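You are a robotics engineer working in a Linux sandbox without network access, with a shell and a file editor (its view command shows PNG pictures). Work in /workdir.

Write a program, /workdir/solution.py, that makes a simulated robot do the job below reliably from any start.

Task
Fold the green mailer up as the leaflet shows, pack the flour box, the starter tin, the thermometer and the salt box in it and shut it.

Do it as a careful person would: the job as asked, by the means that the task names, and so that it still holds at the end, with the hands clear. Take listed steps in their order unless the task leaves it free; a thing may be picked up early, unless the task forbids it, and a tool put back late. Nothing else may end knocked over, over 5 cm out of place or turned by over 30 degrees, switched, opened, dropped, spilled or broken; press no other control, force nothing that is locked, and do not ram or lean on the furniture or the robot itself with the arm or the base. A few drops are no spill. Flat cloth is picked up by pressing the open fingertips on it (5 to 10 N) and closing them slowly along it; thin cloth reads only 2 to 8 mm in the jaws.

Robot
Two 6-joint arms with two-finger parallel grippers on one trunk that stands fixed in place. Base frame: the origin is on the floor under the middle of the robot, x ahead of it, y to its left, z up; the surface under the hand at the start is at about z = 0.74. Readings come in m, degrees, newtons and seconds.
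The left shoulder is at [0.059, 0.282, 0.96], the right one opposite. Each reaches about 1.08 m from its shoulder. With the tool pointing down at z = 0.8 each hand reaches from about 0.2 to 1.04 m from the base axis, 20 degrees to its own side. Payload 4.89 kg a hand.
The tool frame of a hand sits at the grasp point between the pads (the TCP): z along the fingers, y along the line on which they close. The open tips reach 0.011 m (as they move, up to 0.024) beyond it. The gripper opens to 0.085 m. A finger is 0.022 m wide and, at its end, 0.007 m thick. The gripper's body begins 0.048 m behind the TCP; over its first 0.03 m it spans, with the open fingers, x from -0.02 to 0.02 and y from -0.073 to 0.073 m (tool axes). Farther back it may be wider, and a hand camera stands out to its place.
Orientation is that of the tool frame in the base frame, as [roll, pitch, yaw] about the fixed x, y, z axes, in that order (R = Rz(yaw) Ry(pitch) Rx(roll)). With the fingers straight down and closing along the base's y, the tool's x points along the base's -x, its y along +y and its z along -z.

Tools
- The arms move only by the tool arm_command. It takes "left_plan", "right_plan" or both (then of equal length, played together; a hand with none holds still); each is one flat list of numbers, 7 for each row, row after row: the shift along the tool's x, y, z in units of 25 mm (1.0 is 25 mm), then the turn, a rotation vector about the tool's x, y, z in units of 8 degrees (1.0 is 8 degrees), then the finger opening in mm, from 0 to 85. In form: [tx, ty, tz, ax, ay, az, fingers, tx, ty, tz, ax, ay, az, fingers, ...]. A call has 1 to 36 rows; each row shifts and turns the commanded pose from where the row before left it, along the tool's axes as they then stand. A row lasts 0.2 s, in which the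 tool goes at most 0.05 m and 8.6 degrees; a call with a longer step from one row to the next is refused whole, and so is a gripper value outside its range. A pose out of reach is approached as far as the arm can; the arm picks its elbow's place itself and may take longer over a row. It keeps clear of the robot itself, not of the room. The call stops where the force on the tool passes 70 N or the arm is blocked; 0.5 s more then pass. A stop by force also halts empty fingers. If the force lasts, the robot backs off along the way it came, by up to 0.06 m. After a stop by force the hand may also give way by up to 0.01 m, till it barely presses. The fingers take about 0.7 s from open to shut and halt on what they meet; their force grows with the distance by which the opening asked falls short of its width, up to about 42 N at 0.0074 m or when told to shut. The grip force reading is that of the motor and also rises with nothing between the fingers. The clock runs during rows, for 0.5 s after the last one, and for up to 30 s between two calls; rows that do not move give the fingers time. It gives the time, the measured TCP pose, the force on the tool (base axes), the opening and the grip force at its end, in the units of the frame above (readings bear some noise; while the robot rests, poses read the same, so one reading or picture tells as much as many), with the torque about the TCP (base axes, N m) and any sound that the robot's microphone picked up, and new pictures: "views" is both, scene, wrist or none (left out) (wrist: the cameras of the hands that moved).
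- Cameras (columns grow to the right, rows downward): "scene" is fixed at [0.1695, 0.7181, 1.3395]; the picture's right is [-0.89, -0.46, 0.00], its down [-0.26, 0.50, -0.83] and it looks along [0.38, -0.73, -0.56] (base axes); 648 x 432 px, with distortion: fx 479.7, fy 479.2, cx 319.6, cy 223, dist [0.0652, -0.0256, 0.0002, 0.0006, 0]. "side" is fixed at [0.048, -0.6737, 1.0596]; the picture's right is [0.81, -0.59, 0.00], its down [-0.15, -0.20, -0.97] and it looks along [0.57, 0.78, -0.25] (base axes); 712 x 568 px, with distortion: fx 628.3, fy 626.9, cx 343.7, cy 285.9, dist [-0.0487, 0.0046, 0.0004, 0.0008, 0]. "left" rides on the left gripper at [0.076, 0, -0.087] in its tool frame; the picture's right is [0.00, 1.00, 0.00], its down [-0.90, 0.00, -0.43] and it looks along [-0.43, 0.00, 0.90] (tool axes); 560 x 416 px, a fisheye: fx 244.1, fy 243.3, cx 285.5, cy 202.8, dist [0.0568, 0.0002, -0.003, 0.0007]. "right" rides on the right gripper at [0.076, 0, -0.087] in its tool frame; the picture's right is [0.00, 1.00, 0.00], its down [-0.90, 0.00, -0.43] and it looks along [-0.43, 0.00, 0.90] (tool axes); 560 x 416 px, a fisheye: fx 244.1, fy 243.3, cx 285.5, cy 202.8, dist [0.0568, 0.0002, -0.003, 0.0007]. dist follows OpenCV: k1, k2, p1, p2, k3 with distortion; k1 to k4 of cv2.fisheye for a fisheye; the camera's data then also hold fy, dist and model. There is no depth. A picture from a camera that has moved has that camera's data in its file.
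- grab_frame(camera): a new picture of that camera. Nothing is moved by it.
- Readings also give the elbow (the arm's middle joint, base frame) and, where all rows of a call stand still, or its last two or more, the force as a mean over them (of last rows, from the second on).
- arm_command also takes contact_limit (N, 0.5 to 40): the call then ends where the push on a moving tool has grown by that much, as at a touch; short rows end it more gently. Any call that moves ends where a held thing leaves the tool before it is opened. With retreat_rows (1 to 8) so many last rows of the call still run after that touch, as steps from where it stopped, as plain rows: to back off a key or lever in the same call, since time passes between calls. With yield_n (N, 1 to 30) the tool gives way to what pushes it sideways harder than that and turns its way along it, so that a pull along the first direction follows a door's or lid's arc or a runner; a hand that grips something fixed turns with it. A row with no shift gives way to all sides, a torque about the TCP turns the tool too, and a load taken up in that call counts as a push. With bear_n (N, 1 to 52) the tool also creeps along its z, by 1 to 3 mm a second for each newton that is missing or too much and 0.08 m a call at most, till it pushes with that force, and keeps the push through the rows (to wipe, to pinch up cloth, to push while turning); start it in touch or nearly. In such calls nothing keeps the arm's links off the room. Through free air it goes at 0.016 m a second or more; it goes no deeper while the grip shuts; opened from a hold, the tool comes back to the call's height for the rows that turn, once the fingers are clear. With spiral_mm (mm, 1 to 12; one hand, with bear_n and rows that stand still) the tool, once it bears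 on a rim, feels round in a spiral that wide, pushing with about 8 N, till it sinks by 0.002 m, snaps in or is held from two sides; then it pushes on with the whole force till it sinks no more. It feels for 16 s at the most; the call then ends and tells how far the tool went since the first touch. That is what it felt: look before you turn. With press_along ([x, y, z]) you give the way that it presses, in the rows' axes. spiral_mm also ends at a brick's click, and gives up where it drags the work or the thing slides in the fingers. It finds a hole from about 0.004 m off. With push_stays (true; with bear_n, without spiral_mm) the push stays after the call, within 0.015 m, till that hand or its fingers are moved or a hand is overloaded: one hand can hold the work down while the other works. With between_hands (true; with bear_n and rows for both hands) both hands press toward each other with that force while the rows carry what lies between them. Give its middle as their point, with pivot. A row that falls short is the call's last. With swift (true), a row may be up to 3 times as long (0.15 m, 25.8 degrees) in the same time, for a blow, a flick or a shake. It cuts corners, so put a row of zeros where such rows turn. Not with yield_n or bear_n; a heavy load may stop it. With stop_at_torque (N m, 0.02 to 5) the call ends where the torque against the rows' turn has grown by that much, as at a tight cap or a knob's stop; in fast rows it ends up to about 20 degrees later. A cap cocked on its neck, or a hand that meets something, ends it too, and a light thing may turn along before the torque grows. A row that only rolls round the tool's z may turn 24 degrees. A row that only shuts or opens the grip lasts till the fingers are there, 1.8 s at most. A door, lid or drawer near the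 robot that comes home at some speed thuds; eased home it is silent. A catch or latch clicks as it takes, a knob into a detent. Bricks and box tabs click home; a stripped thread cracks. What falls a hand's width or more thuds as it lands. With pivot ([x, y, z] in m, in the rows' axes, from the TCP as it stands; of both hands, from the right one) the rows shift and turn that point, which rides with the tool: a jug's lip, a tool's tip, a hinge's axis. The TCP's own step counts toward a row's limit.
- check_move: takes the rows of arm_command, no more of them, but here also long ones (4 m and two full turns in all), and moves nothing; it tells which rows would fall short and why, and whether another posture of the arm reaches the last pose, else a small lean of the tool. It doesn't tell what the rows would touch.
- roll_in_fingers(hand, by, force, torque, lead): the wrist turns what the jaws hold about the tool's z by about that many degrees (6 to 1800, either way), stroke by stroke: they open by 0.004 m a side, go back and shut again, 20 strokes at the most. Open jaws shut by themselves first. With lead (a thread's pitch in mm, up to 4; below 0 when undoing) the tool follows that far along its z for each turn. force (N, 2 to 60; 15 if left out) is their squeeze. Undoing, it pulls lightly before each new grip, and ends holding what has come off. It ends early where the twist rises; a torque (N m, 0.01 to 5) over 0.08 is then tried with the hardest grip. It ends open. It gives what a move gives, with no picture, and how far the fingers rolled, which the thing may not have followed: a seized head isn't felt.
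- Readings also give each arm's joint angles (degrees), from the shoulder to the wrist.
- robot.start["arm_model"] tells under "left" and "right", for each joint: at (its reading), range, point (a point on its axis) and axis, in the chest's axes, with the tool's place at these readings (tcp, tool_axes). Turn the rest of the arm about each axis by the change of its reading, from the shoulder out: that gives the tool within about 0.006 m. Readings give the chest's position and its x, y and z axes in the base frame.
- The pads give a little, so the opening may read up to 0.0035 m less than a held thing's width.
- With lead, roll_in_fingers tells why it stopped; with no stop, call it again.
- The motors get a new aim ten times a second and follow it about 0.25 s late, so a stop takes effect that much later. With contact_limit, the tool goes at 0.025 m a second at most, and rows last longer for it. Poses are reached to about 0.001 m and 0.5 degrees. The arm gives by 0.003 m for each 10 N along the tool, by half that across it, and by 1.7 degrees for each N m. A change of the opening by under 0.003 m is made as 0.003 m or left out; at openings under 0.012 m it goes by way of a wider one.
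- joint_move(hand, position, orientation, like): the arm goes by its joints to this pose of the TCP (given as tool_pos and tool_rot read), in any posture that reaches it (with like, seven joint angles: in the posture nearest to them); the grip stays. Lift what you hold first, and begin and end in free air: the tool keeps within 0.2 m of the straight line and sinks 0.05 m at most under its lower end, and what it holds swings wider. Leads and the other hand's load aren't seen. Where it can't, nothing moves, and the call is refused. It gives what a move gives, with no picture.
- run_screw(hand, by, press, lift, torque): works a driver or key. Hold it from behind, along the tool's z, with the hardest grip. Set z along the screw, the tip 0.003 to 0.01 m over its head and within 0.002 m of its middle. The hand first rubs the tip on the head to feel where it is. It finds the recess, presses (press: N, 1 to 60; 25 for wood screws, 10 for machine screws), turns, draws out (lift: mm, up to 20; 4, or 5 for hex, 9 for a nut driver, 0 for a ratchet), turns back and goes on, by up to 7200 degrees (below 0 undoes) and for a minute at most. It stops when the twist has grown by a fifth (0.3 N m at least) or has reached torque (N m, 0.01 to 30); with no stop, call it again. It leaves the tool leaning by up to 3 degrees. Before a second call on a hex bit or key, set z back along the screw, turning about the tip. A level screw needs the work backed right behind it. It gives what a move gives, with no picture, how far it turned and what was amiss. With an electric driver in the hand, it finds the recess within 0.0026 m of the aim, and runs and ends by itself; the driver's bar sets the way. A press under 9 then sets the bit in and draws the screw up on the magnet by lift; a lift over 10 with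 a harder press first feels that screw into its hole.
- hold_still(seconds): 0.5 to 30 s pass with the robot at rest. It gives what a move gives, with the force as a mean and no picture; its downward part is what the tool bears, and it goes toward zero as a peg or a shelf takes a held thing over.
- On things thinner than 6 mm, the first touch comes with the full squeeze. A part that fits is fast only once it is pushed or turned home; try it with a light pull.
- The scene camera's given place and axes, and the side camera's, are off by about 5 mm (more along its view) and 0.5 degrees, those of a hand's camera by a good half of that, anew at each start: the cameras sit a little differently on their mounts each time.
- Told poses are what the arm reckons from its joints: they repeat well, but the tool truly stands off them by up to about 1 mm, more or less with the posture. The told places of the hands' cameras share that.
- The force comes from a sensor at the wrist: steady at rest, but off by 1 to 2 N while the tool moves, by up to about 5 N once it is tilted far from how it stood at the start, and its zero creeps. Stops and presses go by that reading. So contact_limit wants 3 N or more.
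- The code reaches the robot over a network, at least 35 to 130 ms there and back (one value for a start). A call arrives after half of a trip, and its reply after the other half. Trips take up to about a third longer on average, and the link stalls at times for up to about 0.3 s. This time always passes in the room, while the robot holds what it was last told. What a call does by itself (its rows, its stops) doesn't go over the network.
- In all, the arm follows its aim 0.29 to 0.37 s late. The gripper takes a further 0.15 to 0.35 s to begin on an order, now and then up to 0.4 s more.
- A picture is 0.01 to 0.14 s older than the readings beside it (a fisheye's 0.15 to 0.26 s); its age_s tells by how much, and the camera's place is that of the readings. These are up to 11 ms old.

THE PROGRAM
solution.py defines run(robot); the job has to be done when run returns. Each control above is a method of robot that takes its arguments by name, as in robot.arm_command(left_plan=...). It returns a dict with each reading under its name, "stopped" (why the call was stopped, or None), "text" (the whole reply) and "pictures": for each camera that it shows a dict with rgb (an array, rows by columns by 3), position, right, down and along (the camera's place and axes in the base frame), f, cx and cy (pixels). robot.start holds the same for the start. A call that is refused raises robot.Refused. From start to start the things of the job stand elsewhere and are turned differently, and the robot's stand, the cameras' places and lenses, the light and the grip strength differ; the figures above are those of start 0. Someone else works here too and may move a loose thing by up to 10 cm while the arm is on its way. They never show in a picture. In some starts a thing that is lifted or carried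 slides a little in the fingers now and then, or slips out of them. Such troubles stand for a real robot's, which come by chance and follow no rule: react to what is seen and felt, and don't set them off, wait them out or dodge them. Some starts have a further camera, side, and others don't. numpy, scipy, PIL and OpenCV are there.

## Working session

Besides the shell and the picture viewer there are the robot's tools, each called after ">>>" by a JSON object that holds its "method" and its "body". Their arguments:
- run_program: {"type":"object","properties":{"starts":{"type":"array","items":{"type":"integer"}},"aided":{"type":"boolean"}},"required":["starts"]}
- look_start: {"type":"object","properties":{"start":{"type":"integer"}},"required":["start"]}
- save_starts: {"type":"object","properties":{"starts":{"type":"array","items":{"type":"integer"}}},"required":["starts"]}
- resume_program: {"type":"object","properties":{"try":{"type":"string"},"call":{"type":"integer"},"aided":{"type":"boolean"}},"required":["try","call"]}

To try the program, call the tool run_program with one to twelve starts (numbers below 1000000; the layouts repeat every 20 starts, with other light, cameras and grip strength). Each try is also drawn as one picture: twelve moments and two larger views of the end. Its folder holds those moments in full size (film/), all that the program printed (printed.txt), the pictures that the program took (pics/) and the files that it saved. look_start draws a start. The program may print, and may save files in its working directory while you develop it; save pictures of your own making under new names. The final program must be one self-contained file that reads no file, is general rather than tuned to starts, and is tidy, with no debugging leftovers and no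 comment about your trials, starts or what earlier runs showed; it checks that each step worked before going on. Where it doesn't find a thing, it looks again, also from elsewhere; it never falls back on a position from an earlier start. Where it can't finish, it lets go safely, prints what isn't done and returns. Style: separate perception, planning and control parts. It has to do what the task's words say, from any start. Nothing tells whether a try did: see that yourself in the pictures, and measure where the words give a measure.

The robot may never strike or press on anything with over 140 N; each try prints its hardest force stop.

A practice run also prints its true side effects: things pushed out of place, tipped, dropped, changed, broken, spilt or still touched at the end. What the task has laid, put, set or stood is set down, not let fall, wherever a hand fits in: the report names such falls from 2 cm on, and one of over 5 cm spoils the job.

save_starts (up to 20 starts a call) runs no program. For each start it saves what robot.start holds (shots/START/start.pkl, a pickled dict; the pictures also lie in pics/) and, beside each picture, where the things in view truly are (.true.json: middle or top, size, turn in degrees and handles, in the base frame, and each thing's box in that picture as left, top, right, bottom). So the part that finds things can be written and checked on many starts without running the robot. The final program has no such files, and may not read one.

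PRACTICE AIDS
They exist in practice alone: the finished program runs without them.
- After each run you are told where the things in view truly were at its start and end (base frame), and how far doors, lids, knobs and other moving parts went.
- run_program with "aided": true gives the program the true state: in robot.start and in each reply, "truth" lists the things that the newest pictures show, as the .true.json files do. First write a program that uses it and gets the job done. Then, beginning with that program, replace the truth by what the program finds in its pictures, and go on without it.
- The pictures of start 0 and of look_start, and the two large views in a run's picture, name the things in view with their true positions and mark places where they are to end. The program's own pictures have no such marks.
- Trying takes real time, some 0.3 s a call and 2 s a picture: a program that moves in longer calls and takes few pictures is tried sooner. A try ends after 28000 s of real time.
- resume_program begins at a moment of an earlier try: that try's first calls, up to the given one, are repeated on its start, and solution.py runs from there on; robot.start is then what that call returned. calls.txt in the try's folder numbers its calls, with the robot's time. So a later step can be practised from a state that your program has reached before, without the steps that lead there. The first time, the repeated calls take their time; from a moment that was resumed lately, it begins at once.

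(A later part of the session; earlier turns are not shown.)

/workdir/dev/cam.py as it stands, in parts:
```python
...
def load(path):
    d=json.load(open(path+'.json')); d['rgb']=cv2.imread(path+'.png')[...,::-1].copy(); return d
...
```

>>> {"method": "run_program", "body": {"starts": [8], "aided": true}}

```text
start 8: the program ran to its end; ended at 108 s after 70 calls; force stops 1, the hardest at 70 N; side effects: none; picture: runs/014_start8/film.png
truly, at the start (base frame, m): green mailer middle [0.596, 0.07, 0.741], turned -94.0 degrees; flour box middle [0.644, 0.379, 0.748], turned 33.0 degrees; green mailer inside top [0.6, 0.069, 0.743], turned -94.0 degrees; starter tin middle [0.761, 0.351, 0.749], turned -107.0 degrees; thermometer middle [0.61, -0.239, 0.748], turned -54.0 degrees; salt box middle [0.779, -0.243, 0.748], turned -149.0 degrees; green mailer left inner wall middle [0.609, 0.256, 0.741], turned to 0.0 degrees (shut 90.0, open 0.0); post cap middle [0.517, 0.504, 0.746], turned -90.0 degrees; warmer lid middle [0.787, 0.53, 0.755], turned -90.0 degrees; green mailer left wall top middle [0.607, 0.224, 0.741], turned to 0.0 degrees (shut 90.0, open 0.0); top frame middle [0.642, 0.585, 0.744], turned -90.0 degrees; post cap middle [0.517, 0.556, 0.746], turned -90.0 degrees; green mailer left outer wall middle [0.605, 0.192, 0.741], turned to -0.0 degrees (shut 90.0, open 0.0); green mailer right inner wall middle [0.583, -0.116, 0.741], turned to 0.0 degrees (shut 90.0, open 0.0); green mailer left back ear middle [0.685, 0.177, 0.741], turned to 0.0 degrees (shut 90.0, open 0.0); green mailer right wall top middle [0.585, -0.085, 0.741], turned to 0.0 degrees (shut 90.0, open 0.0)
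truly, at the end (base frame, m): green mailer middle [0.602, 0.076, 0.742], turned -88.0 degrees; flour box middle [0.644, 0.379, 0.748], turned 33.0 degrees; green mailer inside top [0.606, 0.076, 0.743], turned -88.0 degrees; starter tin middle [0.761, 0.351, 0.749], turned -107.0 degrees; thermometer middle [0.61, -0.239, 0.748], turned -54.0 degrees; salt box middle [0.779, -0.243, 0.748], turned -149.0 degrees; green mailer left inner wall middle [0.593, 0.262, 0.742], turned to 0.1 degrees (shut 90.0, open 0.0); green mailer left wall top middle [0.595, 0.231, 0.742], turned to 0.4 degrees (shut 90.0, open 0.0); green mailer right inner wall middle [0.61, -0.111, 0.742], turned to -0.0 degrees (shut 90.0, open 0.0); green mailer right front ear middle [0.529, -0.041, 0.756], turned to 0.0 degrees (shut 90.0, open 0.0); green mailer left front ear middle [0.519, 0.186, 0.756], turned to 0.0 degrees (shut 90.0, open 0.0); green mailer right wall top middle [0.608, -0.079, 0.742], turned to -0.0 degrees (shut 90.0, open 0.0); green mailer left outer wall middle [0.596, 0.198, 0.742], turned to -0.3 degrees (shut 90.0, open 0.0); green mailer right outer wall middle [0.607, -0.047, 0.742], turned to 0.1 degrees (shut 90.0, open 0.0); green mailer left back ear middle [0.678, 0.193, 0.742], turned to 0.3 degrees (shut 90.0, open 0.0); green mailer right back ear middle [0.688, -0.034, 0.742], turned to 0.5 degrees (shut 90.0, open 0.0)
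truly, parts that move: green mailer left inner wall turns from 90 (shut) to 0 (open) degrees: 0 at the start, 0 to 0.2 on the way, 0.1 at the end; green mailer left wall top turns from 90 (shut) to 0 (open) degrees: 0 at the start, -0.2 to 0.4 on the way, 0.4 at the end; green mailer left outer wall turns from 90 (shut) to 0 (open) degrees: -0 at the start, -0.6 to -0 on the way, -0.3 at the end; green mailer right inner wall turns from 90 (shut) to 0 (open) degrees: 0 at the start, 0 to 0 on the way, -0 at the end; green mailer left back ear turns from 90 (shut) to 0 (open) degrees: 0 at the start, 0 to 0.3 on the way, 0.3 at the end; green mailer right wall top turns from 90 (shut) to 0 (open) degrees: 0 at the start, 0 to 0 on the way, -0 at the end; green mailer front wall turns from 90 (shut) to 0 (open) degrees: 0 at the start, 0 to 65.6 on the way, 30.8 at the end; green mailer right front ear turns from 90 (shut) to 0 (open) degrees: -0 at the start, -0 to -0 on the way, 0 at the end
ut of reach, approached as far as the arm can: row 1 (row 1: joint 3 at its end (1 is at the shoulder); short by 0.021 m and 5.0 degrees)']
OFF right [-18.1 -10.   66.9] [ 0.3 -0.1  0.3]
NOTE ['right hand out of reach, approached as far as the arm can: row 9 (row 9: joint 3 at its end (1 is at the shoulder); short by 0.004 m and 0.0 degrees)']
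OFF right [-19.8 -11.1  35.2] [ 0.5 -0.4  0. ]
OFF right [-20.1 -11.5  34.7] [0.7 0.1 0.3]
OFF right [-20.3 -11.3  34.8] [0.3 0.4 0.3]
OFF right [-19.6 -12.3  35.8] [0.5 0.3 0.4]
OFF right [-19.3 -12.6  34.5] [0.5 0.1 0.8]
OFF right [-19.7 -12.5  35.1] [0.5 0.  0.6]
OFF right [-19.6 -12.6  34.9] [0.3 0.1 0.5]
OFF right [-19.5 -12.7  35.2] [0.5 0.3 0.6]
  edge e-L=-14.2 N=0.2 r p [244.    9.5 119.8] err [-18.5 -14.   35.2] F [0.5 0.3 0.6]
OFF right [-20.7 -13.9  33.5] [ 0.7  0.4 -0.1]
  handover r p [240.8  13.3 122.7] err [-19.7 -15.4  33.5] F [ 0.7  0.4 -0.1]
OFF right [-32.7 -20.7  19. ] [0.2 0.1 0.2]
  40mm r p [227.3   2.  129.1] err [-31.1 -23.   19. ] F [0.2 0.1 0.2]
NOTE ['right hand out of reach, approached as far as the arm can: row 1 (row 1: joint 3 at its end (1 is at the shoulder); short by 0.008 m and 4.0 degrees)']
OFF right [ 191.9  -38.  -144.3] [0.8 0.2 0.4]
  top r p [225.8   1.1 130.6] err [ 194.2  -23.9 -144.3] F [0.8 0.2 0.4]
[48] 90: B=-0 L=0 | d [ 0.1 -0.3] 0.1 z 0.742 tilt 0
NOTE ['stops so far: 1, the hardest at 70 N']
STOPPED stopped in row 18 (right hand): the force on the tool passed its limit at 70 N (the readings are from after the stop); the commanded pose is now the m
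  over r p [ 91.5 -12.6  10.1] err [0.3 0.4 2.4] F [-2.6 -1.2 11.7]
[52] over: B=-0 L=0 | d [-1.4  0.3] -0.1 z 0.741 tilt 0
NOTE ['stops so far: 1, the hardest at 70 N']
STOPPED stopped in row 3 (right hand): the held thing left the tool; the commanded pose is now the measured one
NOTE ['stops so far: 1, the hardest at 70 N']
[56] back: F=23 B=-0 | d [-1.6  0.1] -0.3 z 0.742 tilt 0
NOTE ['stops so far: 1, the hardest at 70 N']
NOTE ['stops so far: 1, the hardest at 70 N']
  over r p [-26.4  55.5  43. ] err [-0.2  0.5  0.1] F [0.2 0.2 0.9]
[61] over: F=31 B=-0 | d [24.4  6.6] 6.5 z 0.742 tilt 0
NOTE ['stops so far: 1, the hardest at 70 N']
NOTE ['stops so far: 1, the hardest at 70 N']
[65] front2: F=31 B=-0 | d [24.3  6.3] 6.4 z 0.742 tilt 0
NOTE ['stops so far: 1, the hardest at 70 N']
NOTE ['stops so far: 1, the hardest at 70 N']
NOTE ['stops so far: 1, the hardest at 70 N']
[70] end:  | d [24.6  6.8] 6.5 z 0.742 tilt 0
```

```bash
cd /workdir; ls; cat dev/core.py; cat dev/steps.py; cat dev/m.py
```

```text
dev
pics
runs
shots
solution.py
start0
tmp
import numpy as np, cv2, json, pickle
from scipy.spatial.transform import Rotation as Rot
np.set_printoptions(precision=1, suppress=True, linewidth=170)
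H=('left','right'); HAND={1:'left',-1:'right'}
def V(*a): return np.array(a,float)
def unit(v):
    v=np.asarray(v,float); return v/np.linalg.norm(v)
def rv(*d): return Rot.from_rotvec(d,degrees=True).as_matrix()
def sin(a): return np.sin(np.radians(a))
def cos(a): return np.cos(np.radians(a))
DOWN=np.diag([-1.,1,-1])
def att(spin=0,lx=0,ly=0): return rv(-ly,lx,0)@rv(0,0,spin)@DOWN
def reach(g): return np.sqrt(57.5**2-(g/2-6)**2)-33
def at(p,R,g,x=0,y=0,s=0): return (np.asarray(p,float)-R@V(x,y,reach(g)-s),R,g)
def up(P,dz): return (P[0]+V(0,0,dz),P[1],P[2])
SHORT={'front wall':'F','back wall':'B','lid':'L','tuck flap':'T','left front ear':'lfe','left back ear':'lbe','right front ear':'rfe','right back ear':'rbe','left outer wall':'lo','left wall top':'lt','left inner wall':'li','right outer wall':'ro','right wall top':'rt','right inner wall':'ri','left lid wing':'lw','right lid wing':'rw'}
class Fail(Exception): pass
class Bot:
    def __init__(s,robot):
        s.r=robot; s.last=robot.start; s.n=0
        s.o=V(0,0,740); s.Z=np.eye(3)
        s.grip={h:float(np.clip(robot.start[h+'_opening']*1000,0,85)) for h in H}
        s.cmd={h:s.world(h) for h in H}; s.truth={}
    def call(s,name,**k):
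        s.n+=1; rep=getattr(s.r,name)(**k)
        for t in rep.get('truth',[]) or []: s.truth[t['name']]=t
        if 'left_tool_pos' in rep: s.last=rep
        return rep
    def world(s,h): return np.array(s.last[h+'_tool_pos'])*1000,Rot.from_euler('xyz',s.last[h+'_tool_rot'],degrees=True).as_matrix()
    def loc(s,P): return s.Z.T@(P[0]-s.o),s.Z.T@P[1]
    def pose(s,h): return (*s.loc(s.world(h)),s.grip[h])
    def aim(s,h): return (*s.loc(s.cmd[h]),s.grip[h])
    def force(s,h): return s.Z.T@np.array(s.last[h+'_contact_force'])
    def rows(s,h,poses):
        p,R=s.cmd[h]; out=[]
        for q,Q,g in poses:
            out+=list(R.T@(q-p)/25)+list(Rot.from_matrix(R.T@Q).as_rotvec(degrees=True)/8)+[float(g)]
            p,R=q,Q
        s.cmd[h]=(p,R)
        return [float(x) for x in out]
    def go(s,W,step=40,turn=8,**kw):
        W={h:(w if isinstance(w,list) else [w]) for h,w in W.items()}
        cur={h:s.cmd[h] for h in W}; seq={h:[] for h in W}
        for i in range(max(len(w) for w in W.values())):
            T={}
            for h,w in W.items():
                p,R,g=w[min(i,len(w)-1)]; p=s.o+s.Z@p; R=s.Z@R; s.grip[h]=g
                T[h]=(p,R,Rot.from_matrix(cur[h][1].T@R).as_rotvec())
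            n=max(1,max(int(np.ceil(max(np.linalg.norm(T[h][0]-cur[h][0])/step,np.degrees(np.linalg.norm(T[h][2]))/turn))) for h in W))
            for h in W:
                for k in range(1,n+1):
                    seq[h].append((cur[h][0]+(T[h][0]-cur[h][0])*k/n,cur[h][1]@Rot.from_rotvec(T[h][2]*k/n).as_matrix(),s.grip[h]))
                cur[h]=T[h][:2]
        for a in range(0,len(next(iter(seq.values()))),36):
            s.call('arm_command',**{h+'_plan':s.rows(h,seq[h][a:a+36]) for h in W},**kw)
            extra=[l for l in s.last['text'].split('\n') if not l.startswith(('left_','right_','chest','time_s','left joints','right joints','stopped'))]
            if extra: print('NOTE',[e[:300] for e in extra])
            if s.last['stopped']:
                if 'contact_limit' not in kw: print('STOPPED',s.last['stopped'][:150])
                s.cmd={h:s.world(h) for h in H}; break
        for h in W:
            e=np.linalg.norm(s.world(h)[0]-s.cmd[h][0])
            if e>5+.5*np.linalg.norm(s.force(h)): print('OFF',h,s.world(h)[0]-s.cmd[h][0],s.force(h))
        return s.last
    def rest(s,t=.5): s.call('hold_still',seconds=t)
    def grab(s,cam): return s.call('grab_frame',camera=cam)['pictures'][cam]
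    def brief(s,h,tag=''):
        print(' ',tag,h[0],'p',s.pose(h)[0],'err',s.pose(h)[0]-s.aim(h)[0],'F',s.force(h))
    def see(s,tag='',cams=('side','scene'),frame=False):
        s.truth={}
        for c in cams: s.grab(c)
        T=s.truth; m=T.get('green mailer')
        A={v:T['green mailer '+k]['now'] for k,v in SHORT.items() if 'green mailer '+k in T}
        txt=''
        if m:
            piv={'front wall':(-54.3,0),'back wall':(54.3,0),'left outer wall':(0,94),'right outer wall':(0,-94)}
            P=[(V(0,0),m['centre'])]+[(V(*q),T['green mailer '+k]['pivot']) for k,q in piv.items() if 'green mailer '+k in T]
            a=np.array([complex(*p[0]) for p in P]); w=np.array([complex(*p[1][:2])*1000 for p in P])
            y0=np.exp(1j*np.radians(m['yaw']+90)); r=np.sum((w-w.mean())*np.conj(a-a.mean()))+y0*12000; r/=abs(r)
            o=(w-a*r).mean(); o=V(o.real,o.imag,740); Z=rv(0,0,np.degrees(np.angle(r)))
            txt=f"| d {(s.Z.T@(o-s.o))[:2]} {Rot.from_matrix(s.Z.T@Z).as_rotvec(degrees=True)[2]:.1f} z {m['centre'][2]} tilt {m['tilt']}"
            if frame: s.o,s.Z=o,Z
        print(f'[{s.n}] {tag}:',' '.join(f'{k}={v:.0f}' for k,v in A.items() if abs(v)>1.5 or k in 'FBL'),txt)
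        return A
def park(b,sides=(1,-1)):
    b.go({HAND[s]:[up(b.aim(HAND[s]),max(0,150-b.aim(HAND[s])[0][2])),(V(-20,s*230,230),att(),b.grip[HAND[s]])] for s in sides})
def hold(b,h,P,depth=8.5):
    """P: pose touching the card"""
    b.go({h:[up(P,90),up(P,10)]})
    b.go({h:up(P,-8)},contact_limit=4)
    z=b.pose(h)[0][2]
    b.go({h:(V(P[0][0],P[0][1],z-depth)+b.Z.T@V(-.15*depth,0,0),P[1],P[2])},step=2); b.brief(h,f'hold dz={z-P[0][2]:.1f}')
def unhold(b,h,dz=90):
    P=b.aim(h); b.go({h:up(P,12)},step=4); b.go({h:up(P,dz)})
def chain(links,bends,a):
    """edge (out,up) of a chain of panels and the last panel's slope"""
    k=min(a/14,1); p=V(0,1.5); t=a
    for L,bd in zip(links,(0,)+bends):
        t+=bd*k; p=p+L*V(cos(t),sin(t))
    return p+1.5*V(sin(t),-cos(t)),t
class Flap:
    def __init__(f,hinge,out,links,bends,push):
        f.hinge=V(*hinge,0); f.out=V(*out,0); f.links=links; f.bends=bends; f.push=push; f.along=np.cross([0,0,1],f.out)
    def pt(f,o,v,z): return f.hinge+f.out*o+f.along*v+V(0,0,z)
FRONT=Flap((-54.3,0),(-1,0),(57,),(),9)
BACK=Flap((54.3,0),(1,0),(58.2,105,44),(11,3),4)
SIDE={s:Flap((0,94*s),(0,s),(57.2,7.5,56.5),(7,7),4) for s in (1,-1)}
def scoop(b,h,f,vA,vB,spin,lean,top):
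    g=abs(vA-vB)-7; R0=att(spin); fx=11*np.sign(R0[:,0]@-f.out); L=sum(f.links)
    def K(A,B,th=0):
        a,c=f.pt(A[0],vA,A[1]),f.pt(B[0],vB,B[1])
        R=Rot.align_vectors([unit(a-c)],[f.along*np.sign(vA-vB)])[0].as_matrix()@att(spin,*(f.out[:2]*th))
        return at((a+c)/2,R,g,x=fx)
    P=K((L+7,0),(L+12,1.3))
    b.go({h:[up(P,70),up(P,8)]})
    dz=f.dz
    b.go({h:up(P,dz)},step=3); b.rest(); F0=b.force(h)
    e=L-f.push/2.3
    for i in range(7):
        b.go({h:K((e,dz-.3),(e+5,dz+1))},step=2)
        F=b.force(h)-F0; N=F@f.out-.4*max(F[2],0)
        if N>f.push-.7: break
        e-=max((f.push+.3-N)/2.3,.7)
    b.brief(h,f'edge e-L={e-L:.1f} N={N:.1f}')
    cp=f.push/2.3; sh=e+cp-L
    d=lambda z: e+(np.sqrt(L*L-z*z)-L)
    b.go({h:[K((d(9),dz+9),(e+5,dz+1.5)),K((d(9)+2.5,dz+9),(d(8),dz+1.5)),K((d(9)+5,dz+9),(d(8),dz+1.5))]},step=1.2)
    b.brief(h,'handover')
    A=np.arange(0,180,.25); E=[chain(f.links,f.bends,a) for a in A]; Ez=[p[0][1] for p in E]
    def arc(a):
        (o,z),t=chain(f.links,f.bends,a); zz=z if a<60 else 200
        th=lean(zz,a); m=np.interp(zz,[25,60],[6.5,12])
        n=max(t,90-th); B=V(o+sh,z+dz)-m*V(cos(n),sin(n))-np.interp(t+th,[50,90],[cp,0])*V(cos(t),sin(t))
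        return K(B+np.interp(zz,[18,32],[1,0])*V(5,7.5),B,th)
    a0=np.interp(8,Ez[:100],A[:100]); a1=np.interp(40,Ez[:300],A[:300])
    b.go({h:[arc(a) for a in np.linspace(a0,a1,14)[1:]]}); b.brief(h,'40mm')
    b.go({h:[arc(a) for a in np.linspace(a1,top,int((top-a1)/4)+2)[1:]]}); b.brief(h,'top')
    return arc
def touch_table(b,h,f,v,spin):
    P=at(f.pt(sum(f.links)+8,v,0),att(spin),50,x=11*np.sign(att(spin)[:,0]@-f.out))
    b.go({h:[up(P,70),up(P,8)]}); b.go({h:up(P,-6)},contact_limit=4)
    f.dz=b.pose(h)[0][2]-P[0][2]+.3*b.force(h)[2]; print('  dz',f.dz)
    b.go({h:up(P,8)})
def front1(b,s=1):
    A,B=HAND[s],HAND[-s]
    touch_table(b,B,FRONT,0,0)
    hold(b,A,at(V(8,0,3),att(0,20),85,x=-11))
    arc=scoop(b,B,FRONT,-28.5*s,28.5*s,0,lambda z,a:np.interp(z,[8,28],[0,30]),70)
    b.go({B:[arc(a) for a in np.arange(70,24,-8)]}); P=b.aim(B); b.go({B:[(P[0]+V(-20,0,0),P[1],P[2]),(P[0]+V(-20,0,90),att(),P[2])]})
    b.see('front1',frame=True)
    b.go({A:up(b.aim(A),20)},step=4)
    b.go({A:[at(V(-50,0,20),att(),85,x=11),at(V(-55,0,8),att(),85,x=11),at(V(-92,0,8),att(),85,x=11),at(V(-75,0,60),att(),85,x=11)],B:(V(-60,-s*230,150),att(),50)},step=20) if 0 else None
    b.go({B:(V(-60,-s*230,150),att(),50)})
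    b.go({A:[at(V(-45,0,20),att(),85,x=11),at(V(-50,0,8),att(),85,x=11),at(V(-92,0,8),att(),85,x=11),at(V(-75,0,60),att(),85,x=11)]},step=8)
    park(b); b.see('pulled',frame=True)
def back(b,s=1,top=158):
    A,B=HAND[s],HAND[-s]
    touch_table(b,B,BACK,s*25,0)
    hold(b,A,at(V(0,s*195,3),att(-90*s,0,s*25),75,x=11),9.5)
    arc=scoop(b,B,BACK,-3.5*s,53.5*s,0,lambda z,a:np.interp(z,[8,25,60],[0,15,30]) if a<60 else np.interp(a,[60,120],[30,0]),90)
    b.see('90')
    b.go({B:[arc(a) for a in np.arange(90,top+.1,4)]}); b.rest(1); b.brief(B,'over'); b.see('over')
    b.go({B:[arc(a) for a in np.arange(top,69,-6)]}); P=b.aim(B); b.go({B:[(P[0]+V(15,0,50),P[1],P[2]),(V(80,-s*200,280),att(),0),(V(-130,-s*100,200),att(),0)]})
    b.see('back')
def front2(b,s=1,top=158):
    B=HAND[-s]
    def arc(a):
        (o,z),t=chain((57,),(),a); th=np.interp(a,[40,90,150],[30,15,5]); n=max(t,90-th); q=V(o,z)-12*V(cos(n),sin(n))
        return at(FRONT.pt(q[0],-s*55,q[1]),att(0,-th),0,x=-11)
    P=arc(28); P=(P[0]+V(-15,0,0),P[1],P[2])
    b.go({B:[up(P,60),P]},step=20)
    b.go({B:[arc(a) for a in np.arange(30,top+.1,4)]}); b.rest(1); b.brief(B,'over'); b.see('over')
    b.go({B:[arc(a) for a in np.arange(top,69,-6)]}); b.go({B:up(b.aim(B),80)})
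    b.see('front2'); unhold(b,HAND[s]); park(b); b.see('end',frame=True)
def run(robot):
    b=Bot(robot); b.see('start',frame=True)
    front1(b); back(b); front2(b)
```

```bash
cd /workdir; cat dev/cam.py dev/sheet.py; head -c 5000 runs/014_start8/printed.txt; ls runs shots/0 shots/0/pics
```

```text
import numpy as np, cv2, json
def load(path):
    d=json.load(open(path+'.json')); d['rgb']=cv2.imread(path+'.png')[...,::-1].copy(); return d
def project(c,P):
    P=np.asarray(P,float); Q=(P-np.array(c['position']))@np.array([c['right'],c['down'],c['along']]).T
    x,y,z=Q[...,0],Q[...,1],Q[...,2]; k=c['dist']
    if c['model']=='fisheye':
        r=np.hypot(x,y)+1e-12; t=np.arctan2(r,z); td=t*(1+k[0]*t**2+k[1]*t**4+k[2]*t**6+k[3]*t**8); u,v=x/r*td,y/r*td
    else:
        x,y=x/z,y/z; r2=x*x+y*y; s=1+k[0]*r2+k[1]*r2**2+k[4]*r2**3
        u=x*s+2*k[2]*x*y+k[3]*(r2+2*x*x); v=y*s+k[2]*(r2+2*y*y)+2*k[3]*x*y
    return np.stack([c['f']*u+c['cx'],c['fy']*v+c['cy']],-1)
def ortho(c,o,ex,ey,w,h,res):
    """image cols along ex, rows along ey, origin o at centre"""
    u,v=np.meshgrid((np.arange(w)-w/2)*res,(np.arange(h)-h/2)*res)
    P=np.asarray(o)+u[...,None]*np.asarray(ex)+v[...,None]*np.asarray(ey)
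    m=project(c,P).astype(np.float32)
    return cv2.remap(c['rgb'],m[...,0],m[...,1],cv2.INTER_CUBIC)
def rays(c,uv):
    uv=np.asarray(uv,float).reshape(-1,1,2); K=np.array([[c['f'],0,c['cx']],[0,c['fy'],c['cy']],[0,0,1]])
    n=(cv2.fisheye.undistortPoints(uv,K,np.array(c['dist'],float)) if c['model']=='fisheye' else cv2.undistortPoints(uv,K,np.array(c['dist'],float))).reshape(-1,2)
    return np.c_[n,np.ones(len(n))]@np.array([c['right'],c['down'],c['along']])
def onplane(c,uv,z):
    d=rays(c,uv); o=np.array(c['position']); return o+d*((z-o[2])/d[:,2])[:,None]
import sys,cv2,numpy as np,glob
# usage: sheet.py run cols scale name1 name2 ... (name[:x0,y0,x1,y1])
run=glob.glob(f'runs/{sys.argv[1]}*')[0]; cols=int(sys.argv[2]); Wd=int(sys.argv[3]); ims=[]
for n in sys.argv[4:]:
    crop=None
    if ':' in n: n,c=n.split(':'); crop=list(map(int,c.split(',')))
    for f in sorted(glob.glob(f'{run}/{n}.png') if '/' in n else glob.glob(f'{run}/pics/{n}.png')):
        im=cv2.imread(f)
        if crop: im=im[crop[1]:crop[3],crop[0]:crop[2]]
        im=cv2.resize(im,(Wd,int(Wd*im.shape[0]/im.shape[1])),interpolation=cv2.INTER_CUBIC if Wd>im.shape[1] else cv2.INTER_AREA)
        cv2.putText(im,f.split('/')[-1][:-4],(3,14),0,.5,(0,255,255),1); ims.append(im)
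h=max(i.shape[0] for i in ims); ims=[np.pad(i,((0,h-i.shape[0]),(0,0),(0,0))) for i in ims]
while len(ims)%cols: ims.append(ims[0]*0)
cv2.imwrite('tmp/a.png',np.vstack([np.hstack(ims[i:i+cols]) for i in range(0,len(ims),cols)]))
[2] start:  | d [596.2  69.6] -4.1 z 0.741 tilt 0
  dz 0.27984245462338886
  hold dz=-0.6 l p [ 1.8 -0.4 16.3] err [ 1.5 -0.3  7.9] F [ 0.4 -2.2 19.6]
  edge e-L=-5.6 N=9.2 r p [-123.     1.9   21.8] err [-3.8  0.5 -0.1] F [-9.9  0.9  2.9]
  handover r p [-122.1   -2.9   25.8] err [-3.6  0.8 -0.8] F [-8.5  0.1 -0.3]
  40mm r p [-112.4    0.6   43.2] err [-3.1  0.6 -1.2] F [-6.3 -0.3  0.9]
  top r p [-92.    0.5  56.3] err [-2.4  0.5 -0.2] F [-4.7  0.9  0.9]
[21] front1: F=31 B=0 | d [1.6 0.3] 0.1 z 0.741 tilt 0
[27] pulled:  | d [-20.8  -0.2] -0.2 z 0.742 tilt 0
NOTE ['right hand out of reach, approached as far as the arm can: row 11 (row 11: joint 3 at its end (1 is at the shoulder); short by 0.022 m and 0.0 degrees)']
OFF right [-17.4 -12.1  68.1] [ 0.1 -0.3  0.3]
OFF right [-17.7 -12.6  68.7] [0.5 0.  0.8]
  dz 62.96984245462337
OFF right [-17.2 -11.9  69. ] [-0.5 -0.1  0.8]
  hold dz=-0.4 l p [ -0.7 191.7  19.4] err [0.7 0.4 8. ] F [-0.9 -2.4 22.2]
NOTE ['right hand out of reach, approached as far as the arm can: row 1 (row 1: joint 3 at its end (1 is at the shoulder); short by 0.021 m and 5.0 degrees)']
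OFF right [-18.1 -10.   66.9] [ 0.3 -0.1  0.3]
NOTE ['right hand out of reach, approached as far as the arm can: row 9 (row 9: joint 3 at its end (1 is at the shoulder); short by 0.004 m and 0.0 degrees)']
OFF right [-19.8 -11.1  35.2] [ 0.5 -0.4  0. ]
OFF right [-20.1 -11.5  34.7] [0.7 0.1 0.3]
OFF right [-20.3 -11.3  34.8] [0.3 0.4 0.3]
OFF right [-19.6 -12.3  35.8] [0.5 0.3 0.4]
OFF right [-19.3 -12.6  34.5] [0.5 0.1 0.8]
OFF right [-19.7 -12.5  35.1] [0.5 0.  0.6]
OFF right [-19.6 -12.6  34.9] [0.3 0.1 0.5]
OFF right [-19.5 -12.7  35.2] [0.5 0.3 0.6]
  edge e-L=-14.2 N=0.2 r p [244.    9.5 119.8] err [-18.5 -14.   35.2] F [0.5 0.3 0.6]
OFF right [-20.7 -13.9  33.5] [ 0.7  0.4 -0.1]
  handover r p [240.8  13.3 122.7] err [-19.7 -15.4  33.5] F [ 0.7  0.4 -0.1]
OFF right [-32.7 -20.7  19. ] [0.2 0.1 0.2]
  40mm r p [227.3   2.  129.1] err [-31.1 -23.   19. ] F [0.2 0.1 0.2]
NOTE ['right hand out of reach, approached as far as the arm can: row 1 (row 1: joint 3 at its end (1 is at the shoulder); short by 0.008 m and 4.0 degrees)']
OFF right [ 191.9  -38.  -144.3] [0.8 0.2 0.4]
  top r p [225.8   1.1 130.6] err [ 194.2  -23.9 -144.3] F [0.8 0.2 0.4]
[48] 90: B=-0 L=0 | d [ 0.1 -0.3] 0.1 z 0.742 tilt 0
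NOTE ['stops so far: 1, the hardest at 70 N']
STOPPED stopped in row 18 (right hand): the force on the tool passed its limit at 70 N (the readings are from after the stop); the commanded pose is now the m
  over r p [ 91.5 -12.6  10.1] err [0.3 0.4 2.4] F [-2.6 -1.2 11.7]
[52] over: B=-0 L=0 | d [-1.4  0.3] -0.1 z 0.741 tilt 0
NOTE ['stops so far: 1, the hardest at 70 N']
STOPPED stopped in row 3 (right hand): the held thing left the tool; the commanded pose is now the measured one
NOTE ['stops so far: 1, the hardest at 70 N']
[56] back: F=23 B=-0 | d [-1.6  0.1] -0.3 z 0.742 tilt 0
NOTE ['stops so far: 1, the hardest at 70 N']
NOTE ['stops so far: 1, the hardest at 70 N']
  over r p [-26.4  55.5  43. ] err [-0.2  0.5  0.1] F [0.2 0.2 0.9]
[61] over: F=31 B=-0 | d [24.4  6.6] 6.5 z 0.742 tilt 0
NOTE ['stops so far: 1, the hardest at 70 N']
NOTE ['stops so far: 1, the hardest at 70 N']
[65] front2: F=31 B=-0 | d [24.3  6.3] 6.4 z 0.742 tilt 0
NOTE ['stops so far: 1, the hardest at 70 N']
NOTE ['stops so far: 1, the hardest at 70 N']
NOTE ['stops so far: 1, the hardest at 70 N']
[70] end:  | d [24.6  6.8] 6.5 z 0.742 tilt 0
runs:
002_start0
003_start13
004_start13
005_start13
006_start13
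007_start13
008_start13
009_start8
010_start8
011_start8
012_start8
013_start8
014_start8

shots/0:
pics
start.pkl

shots/0/pics:
000_left.json
000_left.png
000_left.true.json
000_right.json
000_right.png
000_right.true.json
000_scene.json
000_scene.png
000_scene.true.json
000_side.json
000_side.png
000_side.true.json
```

View /workdir/start0/pics/000_scene.png

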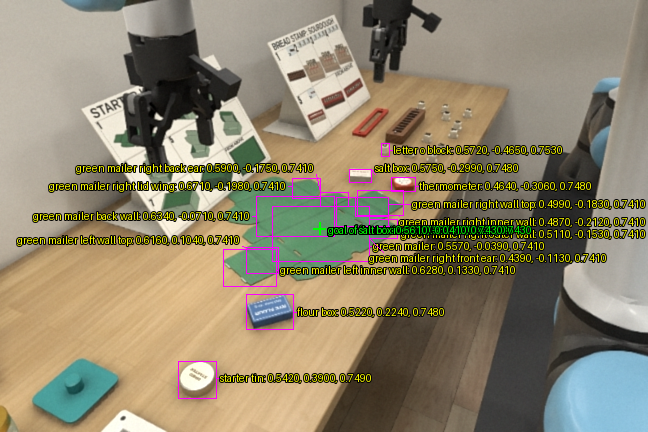

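```bash
cd /workdir; python3 - <<'E'
import json,pickle
t=json.load(open('shots/0/pics/000_scene.true.json'))
L=t if isinstance(t,list) else t.get('things',t)
for x in L:
    if any(k in x['name'] for k in ('mailer','flour','tin','thermo','salt','goal')): print({k:v for k,v in x.items() if k not in('box',)})
s=pickle.load(open('shots/0/start.pkl','rb'))
print(s.keys()); print(s['arm_model'])
E
ls tmp pics runs/002_start0/pics
```

```text
{'name': 'green mailer', 'centre': [0.557, -0.039, 0.741], 'size': [0.186, 0.108, 0.003], 'yaw': -112.0, 'tilt': 0, 'foot_top_z': [0.74, 0.743]}
{'name': 'flour box', 'centre': [0.522, 0.224, 0.748], 'size': [0.07, 0.046, 0.017], 'yaw': 48.0, 'tilt': 0, 'foot_top_z': [0.74, 0.757]}
{'name': 'green mailer inside', 'top': [0.561, -0.041, 0.743], 'size': [0.142, 0.081], 'yaw': -112.0}
{'name': 'starter tin', 'centre': [0.542, 0.39, 0.749], 'size': [0.051, 0.051, 0.018], 'yaw': -5.0, 'tilt': 0, 'foot_top_z': [0.74, 0.758]}
{'name': 'thermometer', 'centre': [0.464, -0.306, 0.748], 'size': [0.048, 0.048, 0.017], 'yaw': 125.0, 'tilt': 0, 'foot_top_z': [0.74, 0.757]}
{'name': 'salt box', 'centre': [0.575, -0.299, 0.748], 'size': [0.055, 0.038, 0.017], 'yaw': -159.0, 'tilt': 0, 'foot_top_z': [0.74, 0.757]}
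{'name': 'green mailer right inner wall', 'centre': [0.487, -0.212, 0.741], 'handles': [[0.479, -0.231, 0.741]], 'moves': 'turns', 'axis': [-0.92, 0.38, 0.0], 'pivot': [0.497, -0.186, 0.741], 'now': 0.0, 'shut_open': [90.0, 0.0]}
{'name': 'green mailer right wall top', 'centre': [0.499, -0.183, 0.741], 'moves': 'turns', 'axis': [-0.92, 0.38, 0.0], 'pivot': [0.5, -0.179, 0.741], 'now': 0.0, 'shut_open': [90.0, 0.0]}
{'name': 'green mailer right outer wall', 'centre': [0.511, -0.153, 0.741], 'moves': 'turns', 'axis': [-0.92, 0.38, 0.0], 'pivot': [0.522, -0.126, 0.741], 'now': -0.0, 'shut_open': [90.0, 0.0]}
{'name': 'green mailer right back ear', 'centre': [0.59, -0.175, 0.741], 'handles': [[0.579, -0.191, 0.741]], 'moves': 'turns', 'axis': [-0.92, 0.38, 0.0], 'pivot': [0.601, -0.154, 0.741], 'now': 0.0, 'shut_open': [90.0, 0.0]}
{'name': 'green mailer right front ear', 'centre': [0.439, -0.113, 0.741], 'handles': [[0.435, -0.132, 0.741]], 'moves': 'turns', 'axis': [-0.92, 0.38, 0.0], 'pivot': [0.446, -0.091, 0.741], 'now': -0.0, 'shut_open': [90.0, 0.0]}
{'name': 'green mailer right lid wing', 'centre': [0.671, -0.198, 0.741], 'handles': [[0.674, -0.22, 0.741]], 'moves': 'turns', 'axis': [-0.92, 0.38, 0.0], 'pivot': [0.677, -0.177, 0.741], 'now': 0.0, 'shut_open': [90.0, 0.0]}
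{'name': 'green mailer left inner wall', 'centre': [0.628, 0.133, 0.741], 'handles': [[0.636, 0.152, 0.741]], 'moves': 'turns', 'axis': [0.92, -0.38, 0.0], 'pivot': [0.618, 0.107, 0.741], 'now': 0.0, 'shut_open': [90.0, 0.0]}
{'name': 'green mailer left wall top', 'centre': [0.616, 0.104, 0.741], 'moves': 'turns', 'axis': [0.92, -0.38, 0.0], 'pivot': [0.615, 0.101, 0.741], 'now': 0.0, 'shut_open': [90.0, 0.0]}
{'name': 'green mailer back wall', 'centre': [0.634, -0.071, 0.741], 'moves': 'turns', 'axis': [-0.38, -0.92, 0.0], 'pivot': [0.607, -0.06, 0.741], 'now': -0.0, 'shut_open': [90.0, 0.0]}
dict_keys(['stopped', 'text', 'time_s', 'left_tool_pos', 'left_tool_rot', 'left_contact_force', 'left_ft_torque', 'left_opening', 'left_gripper_force', 'left_joint angles', 'left_elbow', 'right_tool_pos', 'right_tool_rot', 'right_contact_force', 'right_ft_torque', 'right_opening', 'right_gripper_force', 'right_joint angles', 'right_elbow', 'chest position', 'chest axes', 'pictures', 'arm_model'])
{'left': {'at': [0.6, 7.55, 0.0, 94.03, 101.58, 89.98, 0.61], 'range': [[-170.0, 170.0], [-95.0, 112.0], [0.0, 0.0], [2.0, 164.0], [-66.0, 273.0], [-170.0, 170.0], [-175.0, 175.0]], 'point': [[0.06, 0.42, 0.0], [0.0586, 0.282, 0.0], [0.0586, 0.282, 0.0], [0.1158, 0.4124, 0.4213], [0.4998, 0.4084, 0.3426], [0.4984, 0.2814, 0.3426], [0.5984, 0.2803, 0.2426]], 'axis': [[0.0, 0.0, -1.0], [0.0105, 0.9999, 0.0], [0.0, 0.0, 0.0], [0.0105, 0.9999, 0.0], [-0.0105, -0.9999, 0.0], [0.9999, -0.0105, -0.0001], [0.0001, 0.0003, 1.0]], 'slides': [False, False, False, False, False, False, False], 'tcp': [0.5984, 0.2803, 0.1005], 'tool_axes': [[-1.0, -0.0001, 0.0001], [-0.0001, 1.0, -0.0003], [-0.0001, -0.0003, -1.0]]}, 'right': {'at': [5.62, -2.28, 0.0, 107.58, 105.3, 89.98, 5.63], 'range': [[-170.0, 170.0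], [-95.0, 112.0], [0.0, 0.0], [2.0, 164.0], [-66.0, 273.0], [-170.0, 170.0], [-175.0, 175.0]], 'point': [[0.06, -0.42, 0.0], [0.0465, -0.2827, 0.0], [0.0465, -0.2827, 0.0], [0.0425, -0.4147, 0.4247], [0.4188, -0.3776, 0.3212], [0.4063, -0.2512, 0.3212], [0.5059, -0.2414, 0.2212]], 'axis': [[0.0, 0.0, 1.0], [-0.098, 0.9952, 0.0], [0.0, 0.0, 0.0], [-0.098, 0.9952, 0.0], [0.098, -0.9952, 0.0], [-0.9952, -0.098, 0.0], [-0.0001, 0.0004, -1.0]], 'slides': [False, False, False, False, False, False, False], 'tcp': [0.5058, -0.2414, 0.0792], 'tool_axes': [[-1.0, 0.0, 0.0001], [0.0, 1.0, 0.0004], [-0.0001, 0.0004, -1.0]]}}
pics:

runs/002_start0/pics:
000_left.json
000_left.png
000_right.json
000_right.png
000_scene.json
000_scene.png
000_side.json
000_side.png
001_left.json
001_left.png
001_right.json
001_right.png
001_scene.json
001_scene.png
002_right.json
002_right.png
003_right.json
003_right.png
004_right.json
004_right.png
005_right.json
005_right.png
007_right.json
007_right.png
008_right.json
008_right.png
009_right.json
009_right.png
011_right.json
011_right.png
014_right.json
014_right.png
015_side.json
015_side.png

tmp:
a.png
b.png
ov.py
```

```bash
cd /workdir; python3 dev/sheet.py 002 2 800 002_right 003_right 005_right 009_right; python3 - <<'E'
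import json,glob
seen={}
for f in glob.glob('shots/*/pics/*.true.json'):
    for x in json.load(open(f)):
        if 'mailer' in x['name'] or 'goal' in x['name']:
            seen.setdefault(x['name'],x)
for k,x in seen.items():
    if 'inner' in k or 'wall top' in k: continue
    print({k:v for k,v in x.items() if k not in('box','moves','axis')})
E
```

```text
Traceback (most recent call last):
  File "<stdin>", line 5, in <module>
TypeError: string indices must be integers, not 'str'
```

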